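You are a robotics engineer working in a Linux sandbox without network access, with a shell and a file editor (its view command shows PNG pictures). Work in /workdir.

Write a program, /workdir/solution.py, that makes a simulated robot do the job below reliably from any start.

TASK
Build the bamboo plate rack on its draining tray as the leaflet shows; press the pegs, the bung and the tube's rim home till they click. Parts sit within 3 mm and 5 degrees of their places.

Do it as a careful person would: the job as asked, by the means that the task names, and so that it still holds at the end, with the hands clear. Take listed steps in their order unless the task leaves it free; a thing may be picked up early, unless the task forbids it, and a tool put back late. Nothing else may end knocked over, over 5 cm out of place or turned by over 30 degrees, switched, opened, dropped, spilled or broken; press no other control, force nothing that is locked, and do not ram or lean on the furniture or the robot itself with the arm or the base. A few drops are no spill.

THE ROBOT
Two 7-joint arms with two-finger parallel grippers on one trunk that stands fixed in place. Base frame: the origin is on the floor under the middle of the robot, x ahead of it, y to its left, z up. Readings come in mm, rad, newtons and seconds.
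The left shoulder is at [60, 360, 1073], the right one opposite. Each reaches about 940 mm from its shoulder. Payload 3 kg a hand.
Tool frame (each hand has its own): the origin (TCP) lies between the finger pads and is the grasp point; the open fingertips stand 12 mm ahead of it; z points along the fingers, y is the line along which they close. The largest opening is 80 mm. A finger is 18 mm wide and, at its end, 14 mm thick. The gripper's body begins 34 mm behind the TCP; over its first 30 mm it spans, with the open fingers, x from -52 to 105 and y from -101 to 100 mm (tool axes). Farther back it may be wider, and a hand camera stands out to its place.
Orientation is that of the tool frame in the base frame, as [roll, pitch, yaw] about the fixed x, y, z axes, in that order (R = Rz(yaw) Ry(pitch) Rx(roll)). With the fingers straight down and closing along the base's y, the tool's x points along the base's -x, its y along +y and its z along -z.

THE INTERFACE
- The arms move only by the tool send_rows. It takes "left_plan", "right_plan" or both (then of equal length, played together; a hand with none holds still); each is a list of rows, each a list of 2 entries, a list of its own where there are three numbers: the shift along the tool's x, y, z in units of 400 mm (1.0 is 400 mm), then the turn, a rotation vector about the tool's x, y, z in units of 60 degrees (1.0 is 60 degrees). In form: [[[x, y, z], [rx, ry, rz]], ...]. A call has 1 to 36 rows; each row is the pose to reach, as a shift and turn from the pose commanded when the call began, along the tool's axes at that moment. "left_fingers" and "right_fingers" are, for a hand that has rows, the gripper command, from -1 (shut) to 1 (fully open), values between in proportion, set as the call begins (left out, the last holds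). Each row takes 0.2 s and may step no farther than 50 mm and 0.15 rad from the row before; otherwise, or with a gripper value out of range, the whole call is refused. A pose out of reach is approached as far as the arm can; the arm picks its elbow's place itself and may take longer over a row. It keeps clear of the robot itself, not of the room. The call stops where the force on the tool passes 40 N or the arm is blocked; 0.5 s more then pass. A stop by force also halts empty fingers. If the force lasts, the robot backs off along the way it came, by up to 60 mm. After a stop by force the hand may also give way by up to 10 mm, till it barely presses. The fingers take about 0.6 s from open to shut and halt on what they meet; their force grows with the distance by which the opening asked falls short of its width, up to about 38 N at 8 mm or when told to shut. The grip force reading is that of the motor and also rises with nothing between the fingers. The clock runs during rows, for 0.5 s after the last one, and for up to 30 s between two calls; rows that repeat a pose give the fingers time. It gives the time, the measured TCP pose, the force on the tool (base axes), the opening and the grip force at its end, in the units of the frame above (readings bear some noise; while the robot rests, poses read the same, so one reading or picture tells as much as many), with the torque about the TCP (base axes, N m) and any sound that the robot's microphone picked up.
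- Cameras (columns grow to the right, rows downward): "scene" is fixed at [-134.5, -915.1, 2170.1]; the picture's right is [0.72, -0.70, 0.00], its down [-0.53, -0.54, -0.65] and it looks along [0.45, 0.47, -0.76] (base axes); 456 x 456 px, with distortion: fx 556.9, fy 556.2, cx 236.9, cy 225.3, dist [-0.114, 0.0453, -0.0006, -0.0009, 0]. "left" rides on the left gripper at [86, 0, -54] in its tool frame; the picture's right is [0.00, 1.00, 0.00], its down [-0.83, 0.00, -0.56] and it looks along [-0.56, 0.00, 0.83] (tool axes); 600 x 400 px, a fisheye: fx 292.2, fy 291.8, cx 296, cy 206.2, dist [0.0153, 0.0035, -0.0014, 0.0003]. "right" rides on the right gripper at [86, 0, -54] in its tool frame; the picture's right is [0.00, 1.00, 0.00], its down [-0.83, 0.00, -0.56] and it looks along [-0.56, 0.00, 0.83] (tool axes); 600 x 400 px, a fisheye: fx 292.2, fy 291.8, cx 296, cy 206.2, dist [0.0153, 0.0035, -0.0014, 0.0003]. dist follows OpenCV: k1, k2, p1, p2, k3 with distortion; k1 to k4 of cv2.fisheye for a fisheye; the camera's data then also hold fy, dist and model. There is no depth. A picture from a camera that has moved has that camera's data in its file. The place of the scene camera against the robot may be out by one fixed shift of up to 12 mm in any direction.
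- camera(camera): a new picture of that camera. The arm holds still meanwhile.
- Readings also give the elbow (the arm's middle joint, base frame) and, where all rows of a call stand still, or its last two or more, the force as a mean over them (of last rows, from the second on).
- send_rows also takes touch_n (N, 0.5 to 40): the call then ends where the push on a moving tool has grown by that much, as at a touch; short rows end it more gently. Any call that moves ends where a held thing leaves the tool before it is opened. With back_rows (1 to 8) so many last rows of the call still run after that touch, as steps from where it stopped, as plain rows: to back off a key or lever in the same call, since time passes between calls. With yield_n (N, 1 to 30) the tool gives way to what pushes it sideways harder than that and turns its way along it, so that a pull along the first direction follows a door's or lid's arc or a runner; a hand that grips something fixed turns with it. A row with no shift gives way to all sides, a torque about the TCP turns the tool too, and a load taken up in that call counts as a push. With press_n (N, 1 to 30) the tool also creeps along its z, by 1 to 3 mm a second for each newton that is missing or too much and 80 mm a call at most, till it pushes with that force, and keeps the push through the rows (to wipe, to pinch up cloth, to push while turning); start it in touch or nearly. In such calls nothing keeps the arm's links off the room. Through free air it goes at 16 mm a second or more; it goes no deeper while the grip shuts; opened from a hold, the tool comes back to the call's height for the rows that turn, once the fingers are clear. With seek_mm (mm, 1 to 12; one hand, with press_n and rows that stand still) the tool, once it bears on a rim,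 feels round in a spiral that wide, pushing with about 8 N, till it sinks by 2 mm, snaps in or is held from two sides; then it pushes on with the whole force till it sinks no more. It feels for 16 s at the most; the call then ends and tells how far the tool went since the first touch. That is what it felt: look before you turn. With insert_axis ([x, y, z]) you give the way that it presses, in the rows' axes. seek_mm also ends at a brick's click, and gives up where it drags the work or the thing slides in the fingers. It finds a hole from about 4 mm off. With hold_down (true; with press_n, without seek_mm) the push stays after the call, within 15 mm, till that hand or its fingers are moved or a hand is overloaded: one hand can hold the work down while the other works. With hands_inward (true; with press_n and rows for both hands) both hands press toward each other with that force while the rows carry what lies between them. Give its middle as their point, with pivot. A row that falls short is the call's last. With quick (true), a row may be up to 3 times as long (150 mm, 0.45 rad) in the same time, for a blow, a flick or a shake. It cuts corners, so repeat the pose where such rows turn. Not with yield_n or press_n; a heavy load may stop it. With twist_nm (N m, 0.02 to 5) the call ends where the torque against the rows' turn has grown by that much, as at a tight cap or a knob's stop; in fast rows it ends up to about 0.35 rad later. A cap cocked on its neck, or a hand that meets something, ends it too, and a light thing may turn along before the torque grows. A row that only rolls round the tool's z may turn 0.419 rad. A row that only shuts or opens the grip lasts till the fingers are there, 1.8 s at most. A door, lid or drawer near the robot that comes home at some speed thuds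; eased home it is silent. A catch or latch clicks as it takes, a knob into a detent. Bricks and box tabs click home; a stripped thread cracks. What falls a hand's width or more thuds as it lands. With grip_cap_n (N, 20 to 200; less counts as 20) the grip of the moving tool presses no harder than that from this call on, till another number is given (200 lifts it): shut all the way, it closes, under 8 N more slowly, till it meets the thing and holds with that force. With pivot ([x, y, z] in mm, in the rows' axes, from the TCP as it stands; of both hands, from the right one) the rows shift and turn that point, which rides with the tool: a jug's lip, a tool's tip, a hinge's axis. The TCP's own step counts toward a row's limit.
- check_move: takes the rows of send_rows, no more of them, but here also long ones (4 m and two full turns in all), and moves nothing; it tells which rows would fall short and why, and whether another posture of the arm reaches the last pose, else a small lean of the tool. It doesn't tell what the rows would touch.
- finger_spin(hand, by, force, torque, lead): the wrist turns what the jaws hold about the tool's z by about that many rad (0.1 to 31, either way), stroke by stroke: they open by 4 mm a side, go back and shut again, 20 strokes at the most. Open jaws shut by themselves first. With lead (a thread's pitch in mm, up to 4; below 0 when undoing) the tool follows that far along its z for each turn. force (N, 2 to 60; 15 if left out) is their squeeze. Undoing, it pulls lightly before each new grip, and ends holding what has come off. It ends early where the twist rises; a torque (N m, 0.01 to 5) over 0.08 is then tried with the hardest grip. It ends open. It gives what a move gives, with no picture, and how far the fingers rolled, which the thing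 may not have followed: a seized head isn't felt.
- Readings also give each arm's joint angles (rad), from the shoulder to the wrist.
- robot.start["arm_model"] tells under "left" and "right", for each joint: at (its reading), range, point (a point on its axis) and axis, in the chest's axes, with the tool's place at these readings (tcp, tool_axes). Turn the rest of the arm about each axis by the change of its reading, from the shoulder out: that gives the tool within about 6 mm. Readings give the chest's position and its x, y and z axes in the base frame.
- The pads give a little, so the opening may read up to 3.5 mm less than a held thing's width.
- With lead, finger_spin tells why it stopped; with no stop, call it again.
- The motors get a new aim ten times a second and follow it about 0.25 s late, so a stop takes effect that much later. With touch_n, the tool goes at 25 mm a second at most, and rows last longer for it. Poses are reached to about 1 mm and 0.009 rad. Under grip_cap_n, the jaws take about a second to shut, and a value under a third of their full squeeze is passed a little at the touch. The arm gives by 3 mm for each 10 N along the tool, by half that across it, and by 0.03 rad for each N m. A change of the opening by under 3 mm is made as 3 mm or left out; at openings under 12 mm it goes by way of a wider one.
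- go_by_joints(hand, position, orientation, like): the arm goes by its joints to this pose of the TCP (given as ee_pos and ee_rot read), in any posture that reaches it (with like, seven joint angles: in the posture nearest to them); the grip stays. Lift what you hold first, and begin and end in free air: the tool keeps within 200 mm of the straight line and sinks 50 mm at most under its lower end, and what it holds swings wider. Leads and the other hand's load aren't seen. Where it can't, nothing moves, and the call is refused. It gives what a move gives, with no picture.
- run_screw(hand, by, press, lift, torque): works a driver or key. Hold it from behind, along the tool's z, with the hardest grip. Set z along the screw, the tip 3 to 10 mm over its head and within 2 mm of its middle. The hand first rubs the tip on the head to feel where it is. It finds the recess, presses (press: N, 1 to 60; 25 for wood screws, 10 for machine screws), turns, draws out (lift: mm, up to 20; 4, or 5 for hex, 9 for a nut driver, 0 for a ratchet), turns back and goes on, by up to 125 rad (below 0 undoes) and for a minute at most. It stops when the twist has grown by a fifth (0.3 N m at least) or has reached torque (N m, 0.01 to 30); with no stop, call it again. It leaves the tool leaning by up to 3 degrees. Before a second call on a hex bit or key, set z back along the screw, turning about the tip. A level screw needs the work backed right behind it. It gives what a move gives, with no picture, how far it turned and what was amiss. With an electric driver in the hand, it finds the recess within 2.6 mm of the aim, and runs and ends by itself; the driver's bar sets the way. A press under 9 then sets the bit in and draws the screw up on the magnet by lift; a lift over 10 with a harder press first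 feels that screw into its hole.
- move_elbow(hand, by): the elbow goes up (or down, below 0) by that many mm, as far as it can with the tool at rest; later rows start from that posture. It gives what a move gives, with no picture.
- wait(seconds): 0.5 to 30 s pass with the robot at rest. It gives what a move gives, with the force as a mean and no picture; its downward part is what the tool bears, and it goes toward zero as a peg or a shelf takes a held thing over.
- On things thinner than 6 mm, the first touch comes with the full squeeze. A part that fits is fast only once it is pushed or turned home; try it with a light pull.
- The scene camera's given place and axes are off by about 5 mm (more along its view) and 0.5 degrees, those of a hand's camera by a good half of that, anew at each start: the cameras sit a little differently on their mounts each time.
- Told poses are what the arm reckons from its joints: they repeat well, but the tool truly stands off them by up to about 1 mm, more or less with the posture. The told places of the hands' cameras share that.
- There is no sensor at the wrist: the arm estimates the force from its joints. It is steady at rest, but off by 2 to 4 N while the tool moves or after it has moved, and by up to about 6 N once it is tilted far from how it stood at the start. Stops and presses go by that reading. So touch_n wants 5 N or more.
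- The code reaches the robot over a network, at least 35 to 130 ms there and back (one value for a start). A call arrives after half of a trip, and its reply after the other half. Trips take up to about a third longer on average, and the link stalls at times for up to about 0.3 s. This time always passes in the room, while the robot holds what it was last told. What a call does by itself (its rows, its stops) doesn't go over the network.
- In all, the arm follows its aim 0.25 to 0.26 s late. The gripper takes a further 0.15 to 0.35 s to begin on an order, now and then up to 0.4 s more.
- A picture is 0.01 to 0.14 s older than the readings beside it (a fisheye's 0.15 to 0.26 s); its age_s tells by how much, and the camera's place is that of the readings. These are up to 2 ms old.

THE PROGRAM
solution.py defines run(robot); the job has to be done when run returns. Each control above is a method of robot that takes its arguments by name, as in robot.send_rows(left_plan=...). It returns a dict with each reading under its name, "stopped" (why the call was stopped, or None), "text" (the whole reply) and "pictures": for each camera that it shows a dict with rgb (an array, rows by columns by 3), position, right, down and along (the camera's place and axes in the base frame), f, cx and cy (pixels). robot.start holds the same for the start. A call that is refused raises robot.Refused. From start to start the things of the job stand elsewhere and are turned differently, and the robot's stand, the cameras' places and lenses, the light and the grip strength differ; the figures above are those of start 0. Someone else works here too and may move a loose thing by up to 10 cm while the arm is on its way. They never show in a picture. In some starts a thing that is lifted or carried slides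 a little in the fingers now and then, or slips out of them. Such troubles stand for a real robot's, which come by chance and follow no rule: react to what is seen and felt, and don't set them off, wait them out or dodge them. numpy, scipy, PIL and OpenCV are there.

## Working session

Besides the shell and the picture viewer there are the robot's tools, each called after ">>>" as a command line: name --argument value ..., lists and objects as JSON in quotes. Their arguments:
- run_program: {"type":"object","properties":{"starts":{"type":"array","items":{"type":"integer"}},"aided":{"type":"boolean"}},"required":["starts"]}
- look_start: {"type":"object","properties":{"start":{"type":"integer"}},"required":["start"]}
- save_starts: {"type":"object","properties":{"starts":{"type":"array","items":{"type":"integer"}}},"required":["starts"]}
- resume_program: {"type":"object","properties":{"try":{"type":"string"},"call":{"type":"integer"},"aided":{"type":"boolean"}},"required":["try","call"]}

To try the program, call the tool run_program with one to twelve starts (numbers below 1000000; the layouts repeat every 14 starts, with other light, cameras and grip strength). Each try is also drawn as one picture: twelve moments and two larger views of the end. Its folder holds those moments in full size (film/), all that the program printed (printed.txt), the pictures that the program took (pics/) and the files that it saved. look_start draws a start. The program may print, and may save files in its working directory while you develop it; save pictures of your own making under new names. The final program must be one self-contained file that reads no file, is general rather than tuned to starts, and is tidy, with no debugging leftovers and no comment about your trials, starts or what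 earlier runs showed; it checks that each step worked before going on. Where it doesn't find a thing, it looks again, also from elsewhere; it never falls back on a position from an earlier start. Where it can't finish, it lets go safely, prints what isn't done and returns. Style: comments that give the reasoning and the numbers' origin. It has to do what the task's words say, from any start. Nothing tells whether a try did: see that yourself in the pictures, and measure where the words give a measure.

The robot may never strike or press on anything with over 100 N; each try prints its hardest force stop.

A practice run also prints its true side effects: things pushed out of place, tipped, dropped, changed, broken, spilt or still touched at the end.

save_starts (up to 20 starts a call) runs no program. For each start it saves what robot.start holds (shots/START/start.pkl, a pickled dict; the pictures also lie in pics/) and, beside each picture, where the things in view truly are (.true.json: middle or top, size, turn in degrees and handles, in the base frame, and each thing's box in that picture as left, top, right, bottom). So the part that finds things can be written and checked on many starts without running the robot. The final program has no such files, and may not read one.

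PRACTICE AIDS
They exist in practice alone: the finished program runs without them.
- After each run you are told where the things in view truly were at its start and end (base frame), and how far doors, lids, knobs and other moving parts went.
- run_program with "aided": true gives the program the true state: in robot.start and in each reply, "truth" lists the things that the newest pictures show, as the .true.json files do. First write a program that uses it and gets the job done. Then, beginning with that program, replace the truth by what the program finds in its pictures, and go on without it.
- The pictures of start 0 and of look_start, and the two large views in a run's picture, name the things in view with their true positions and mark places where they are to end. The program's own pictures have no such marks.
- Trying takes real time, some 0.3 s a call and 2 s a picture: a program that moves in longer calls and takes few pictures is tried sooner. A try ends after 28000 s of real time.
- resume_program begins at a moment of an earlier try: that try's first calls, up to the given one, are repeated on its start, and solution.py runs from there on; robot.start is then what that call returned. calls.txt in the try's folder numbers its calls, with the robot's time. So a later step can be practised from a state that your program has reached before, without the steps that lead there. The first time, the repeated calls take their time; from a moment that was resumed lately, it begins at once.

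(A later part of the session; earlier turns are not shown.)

View /workdir/tmp/upsets2.png

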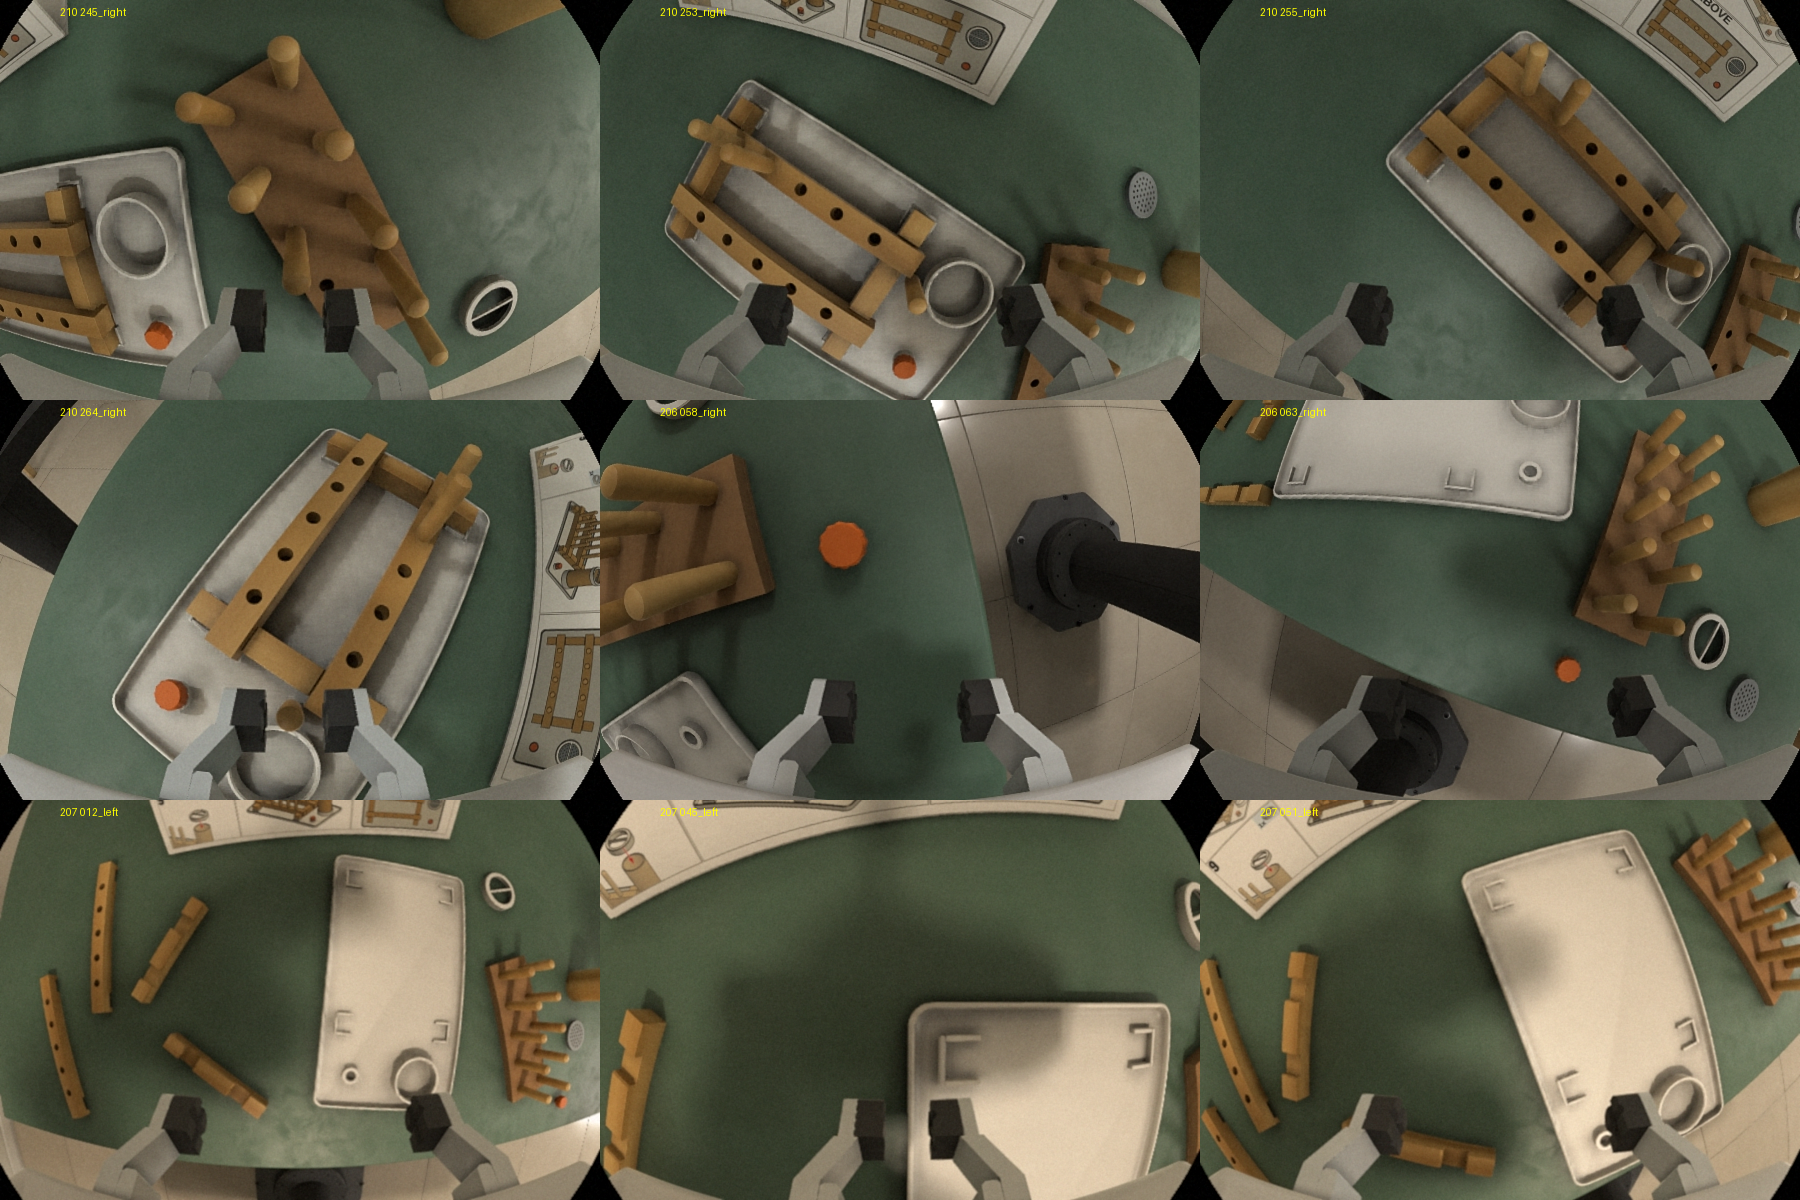

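View /workdir/tmp/cs203.png

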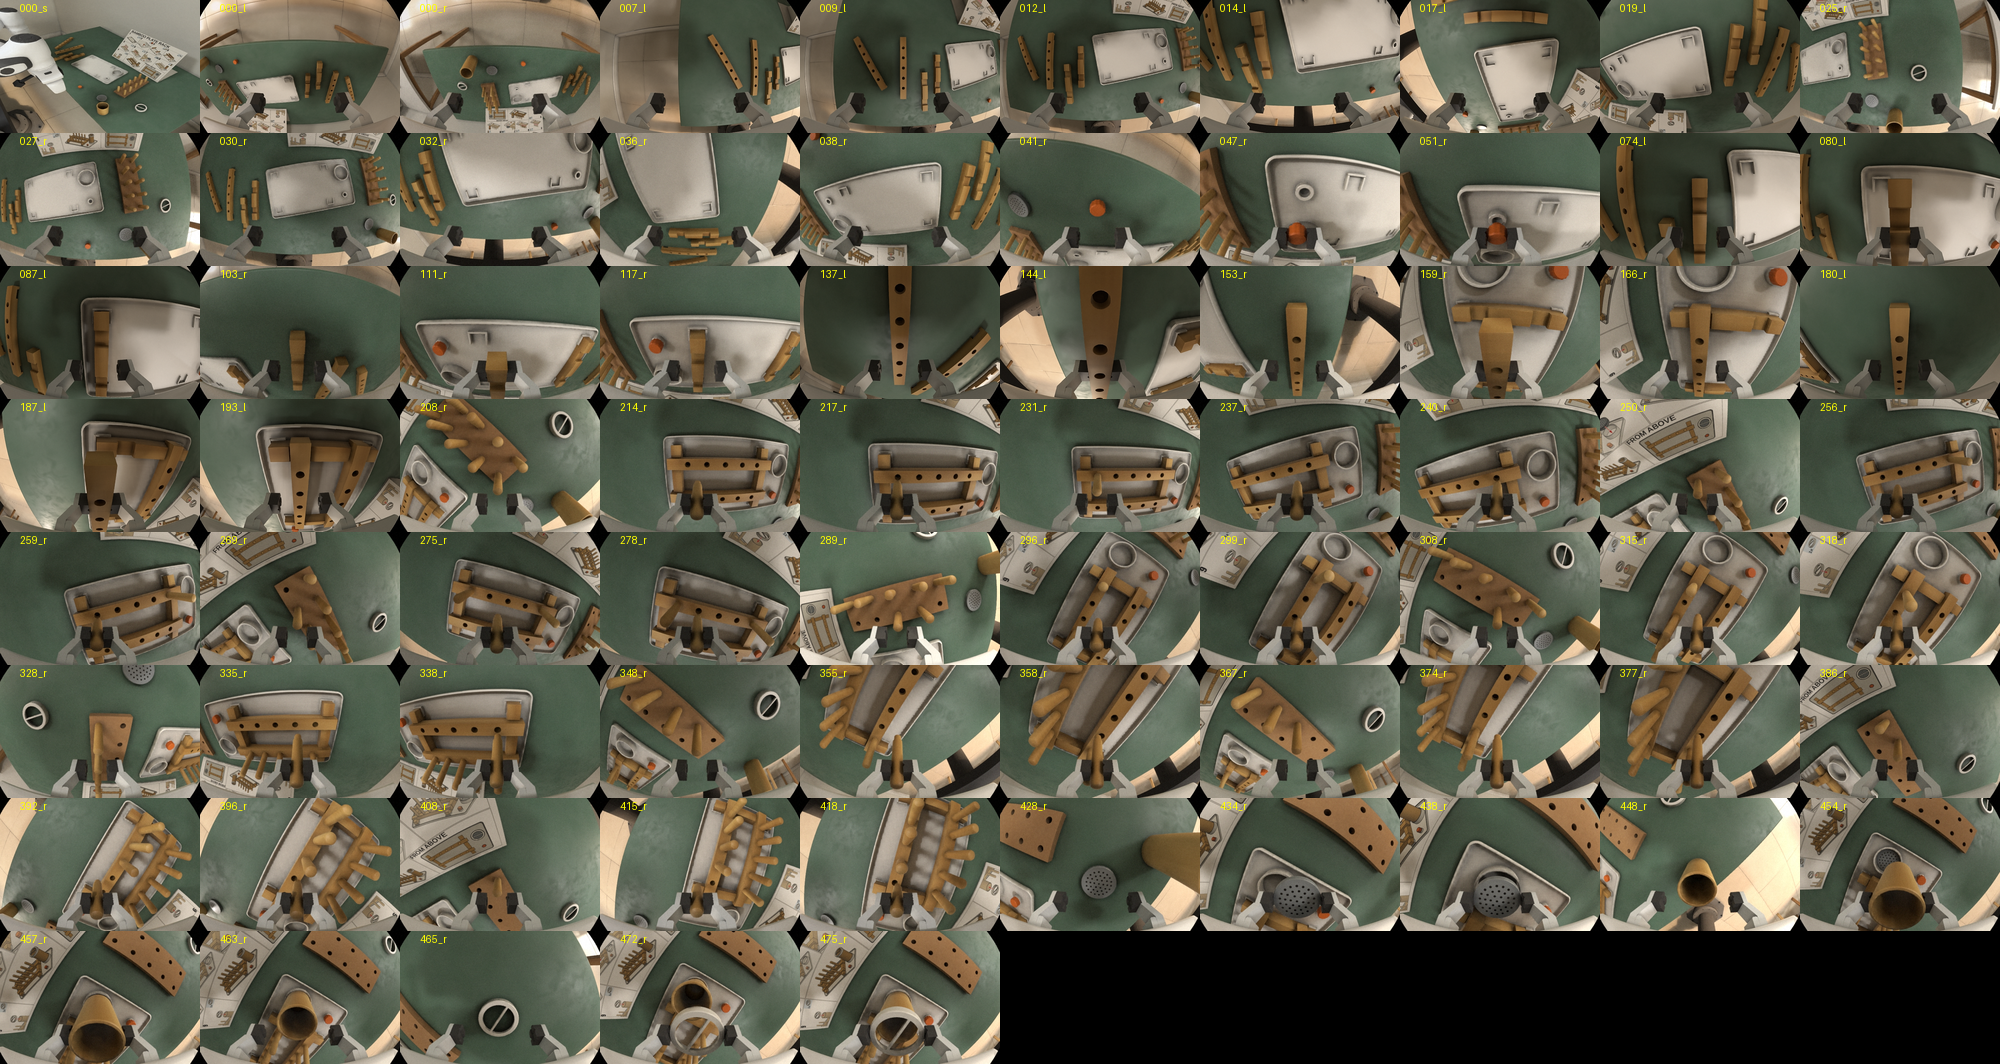

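View /workdir/tmp/cs204.png

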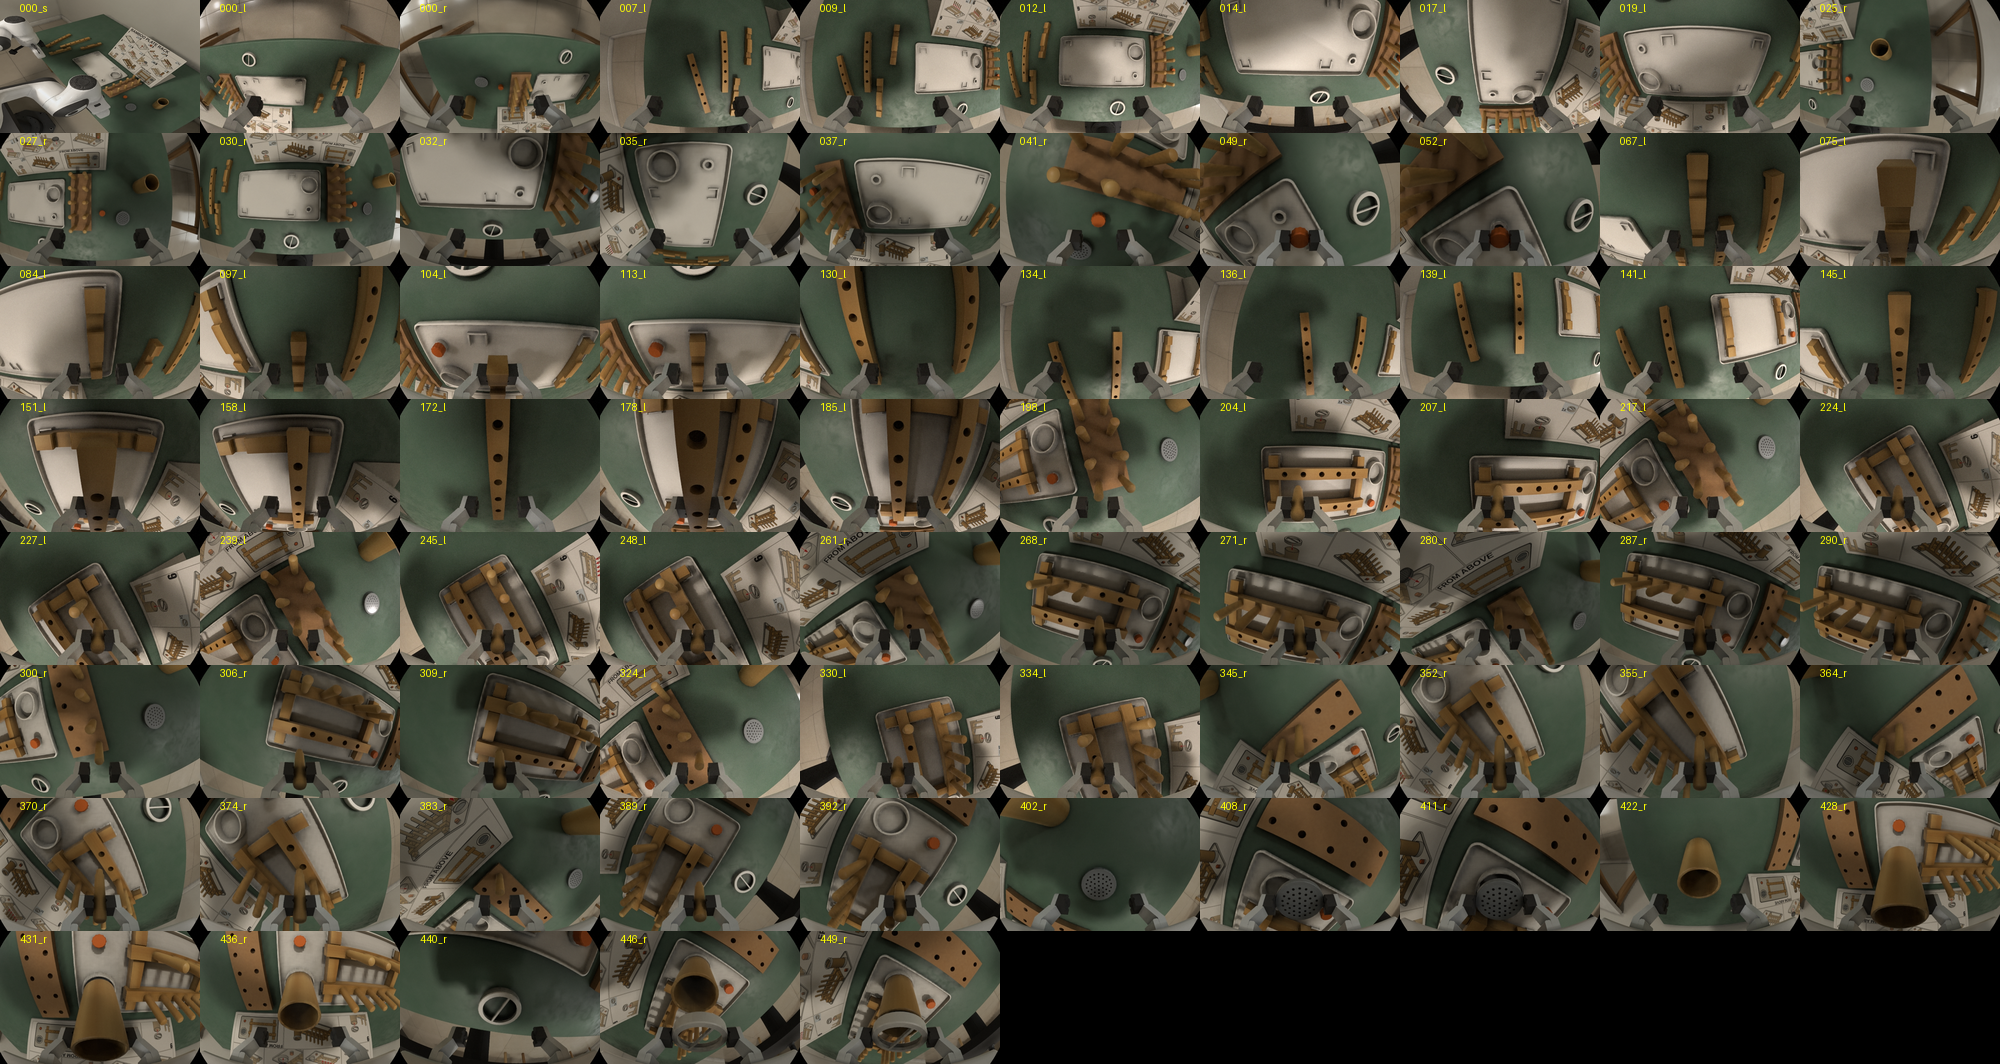

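View /workdir/tmp/cs201.png

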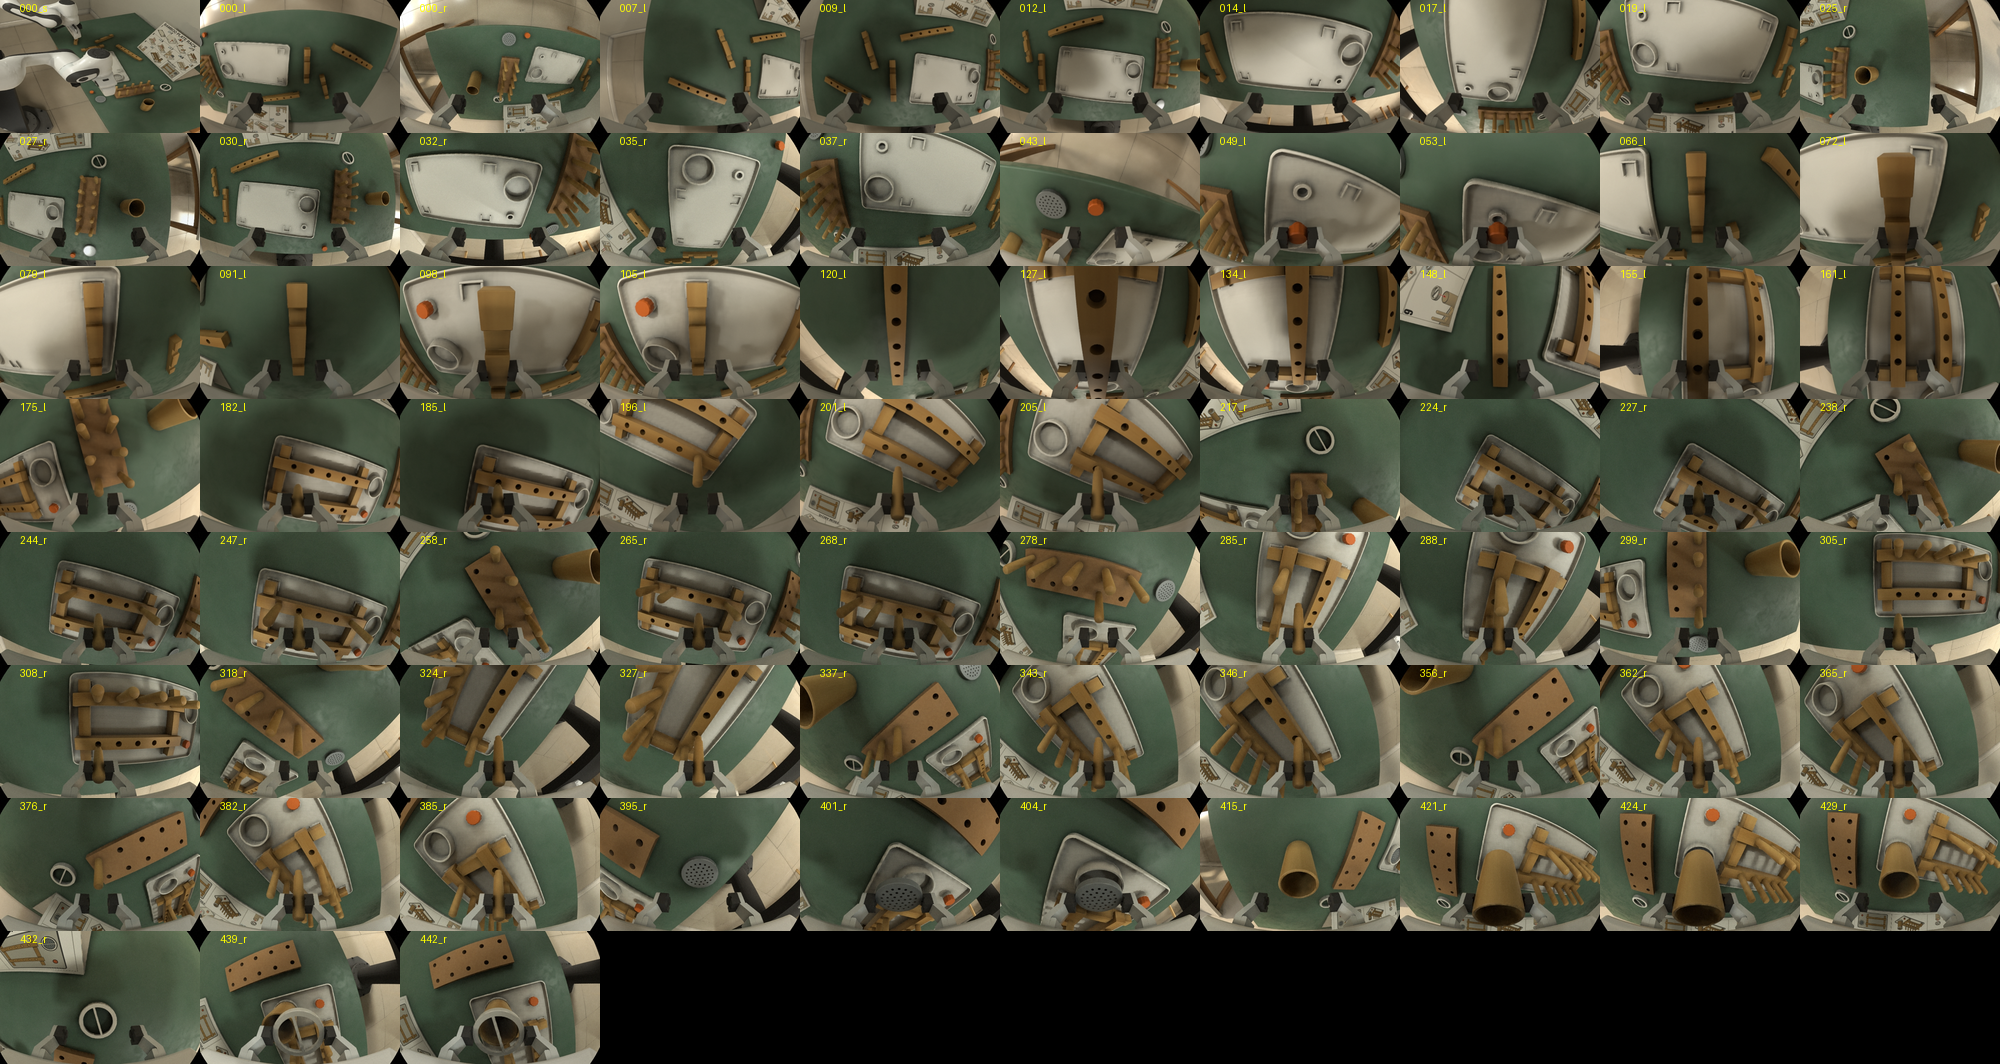

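View /workdir/tmp/cs209.png

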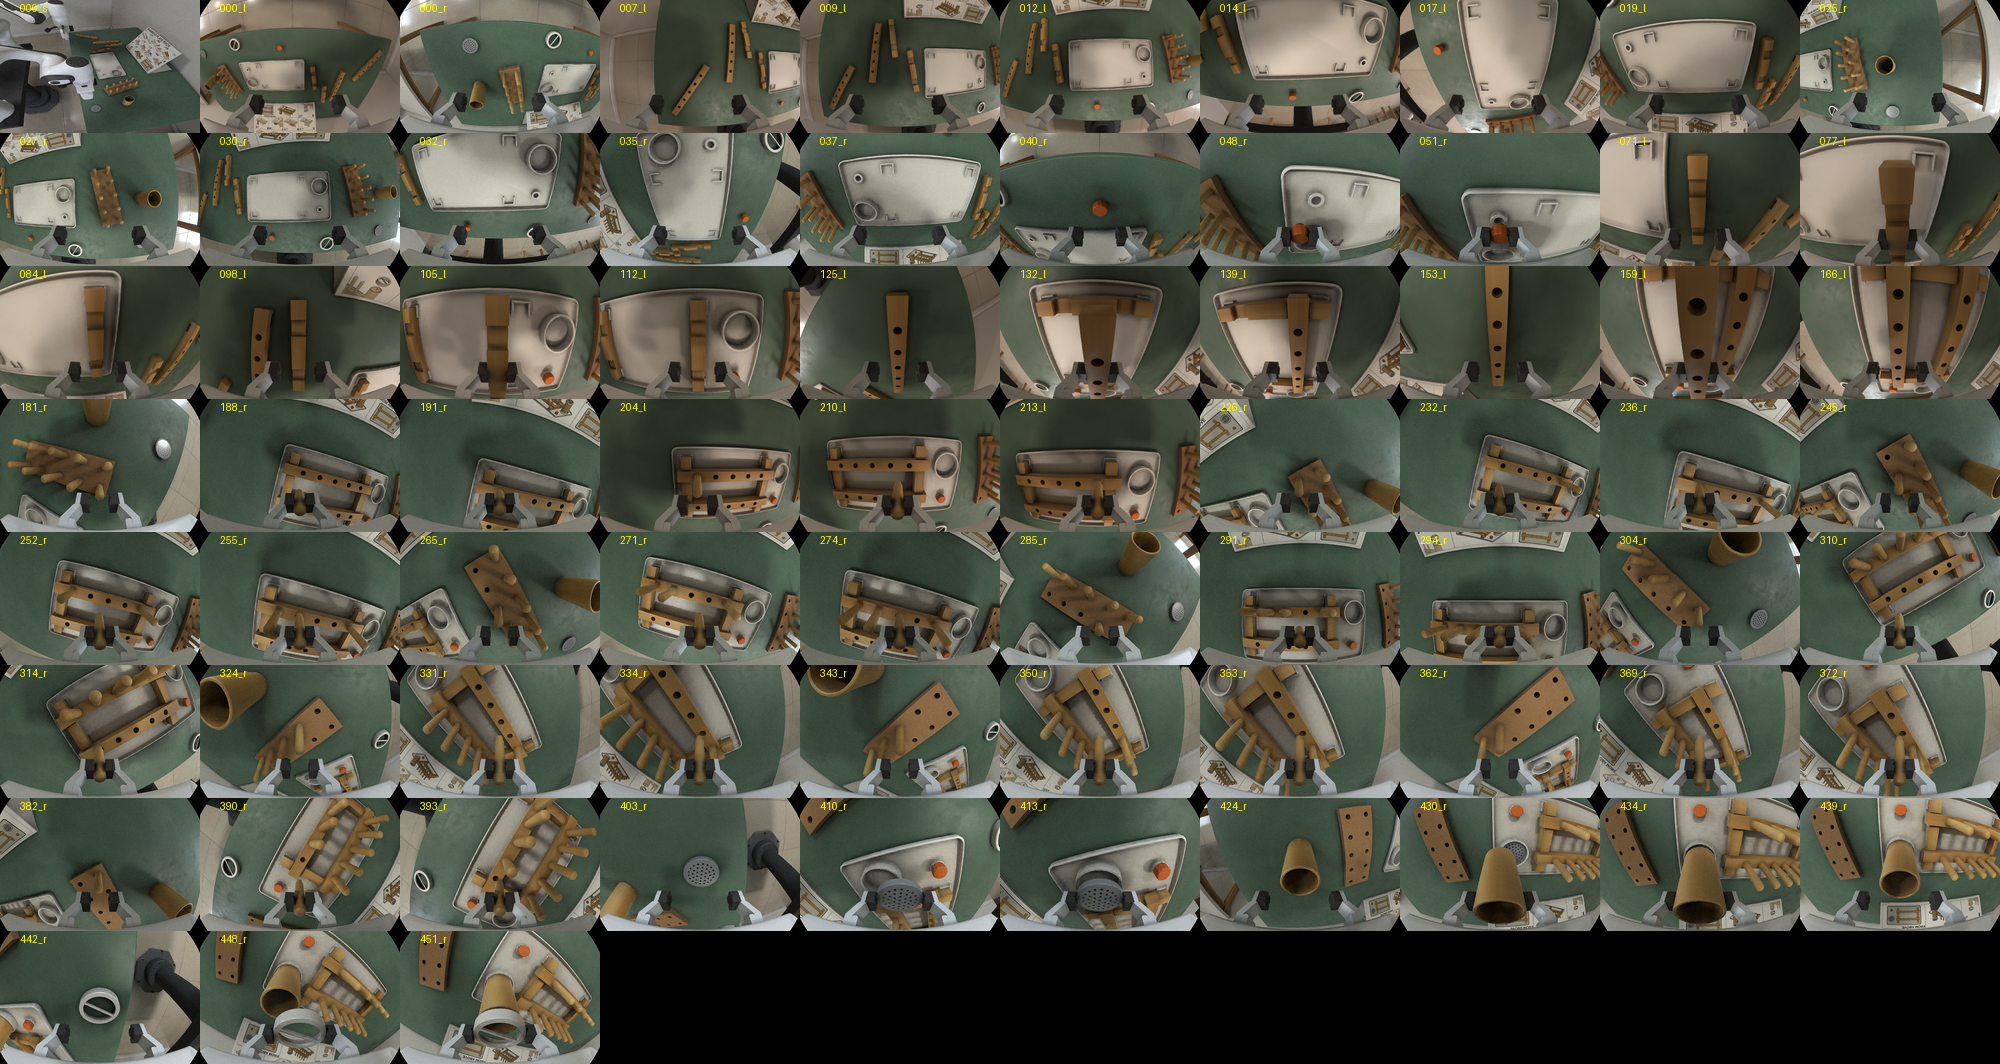

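```bash
cd /workdir && python3 -m py_compile solution.py && cmp solution.py runs/066_start210/solution.py && echo same-as-run && grep -nE "open\(|pickle|imread|imwrite|truth|np\.load|\.save\(" solution.py; grep -n "click" solution.py | head -30; grep -n -B22 -A8 "The rack is built" solution.py
```

```text
same-as-run
5:its seat by touch, and checked by its click, its height or a picture. If a part has been moved, or slips out of the
1235:        self.clicks = 0
1243:        self.clicks += sum(line.startswith("heard") and ("snap" in line or "click" in line)
1779:        self.clicked, self.fallen, self.put_off = set(), set(), set()
2194:            if (self.take_aim(plan) and self.probe(plan, taps, leeway)) or self.link.clicks:  # a click: it is fast
2206:            if self.link.clicks and part.kind in PRESSED:
2207:                self.clicked.add(part)
2209:            # Only bung and rim are sure to click: a peg stays silent in a hole that is not its own.
2277:        """Put the load into its seat, press it home where it has to click, and make sure of that."""
2279:        self.link.clicks = 0
2281:        # Pegs click at 15 N, bung and rim mostly at 24. Harder than that a part would slide up in the fingers.
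2282:        # A peg's height has just been felt, so it is known well enough to tell the 2 mm that it lacks before a click.
2386:        """Press five pegs home. A peg clicks in one hole only and slides through freely in the others.
2389:        So a peg that stays silent is moved on, and each click or silence tells more about the order.
2401:                raise Trouble("a peg clicks in none of the free holes")
2411:            clicked = peg in self.clicked
2412:            orders = [order for order in orders if (order[self.columns[peg]] is seat) == clicked]
2413:            if clicked:
2421:        """The tube, then its rim. The tube's ends look alike, but the rim clicks on one of them only.
2428:            if rim in self.clicked:
2434:        raise Trouble("the rim clicks on neither end of the tube")
2449-                self.empty_hand()
2450-                break
2451-        if self.load:  # with no place to put it, it is lowered on to whatever lies under it
2452-            arm, self.load = self.load.parent, None
2453-            arm.follow(arm.line(arm.aim, raised(arm.aim, TABLE_Z - arm.aim[2, 3]), step=2), touch_n=6)
2454-            arm.set_fingers(min(arm.gap + 10, FULL_OPENING))
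2455-            self.rise(arm, LOOK_HEIGHT)
2456-        if self.working:
2457-            self.park(self.working)
2458-
2459-
2460-def run(robot):
2461-    job = Job(robot)
2462-    try:
2463-        job.survey()
2464-        job.build()
2465-    except Exception as trouble:  # whatever has gone wrong, the hands still have to be emptied
2466-        missing = Counter(COUNTS, holder=-1, peg=len(HOLDER_HOLES))
2467-        missing -= Counter(part.kind for part in job.fitted.values() if part.parent)
2468-        print(f"Not finished: {trouble}.")
2469-        print("Still to be fitted:", ", ".join(f"{count} x {kind}" for kind, count in missing.items()))
2470-    else:
2471:        print("The rack is built.")
2472-    try:
2473-        job.withdraw()
2474-    except Trouble as trouble:
2475-        print("The hands could not be moved clear:", trouble)
```

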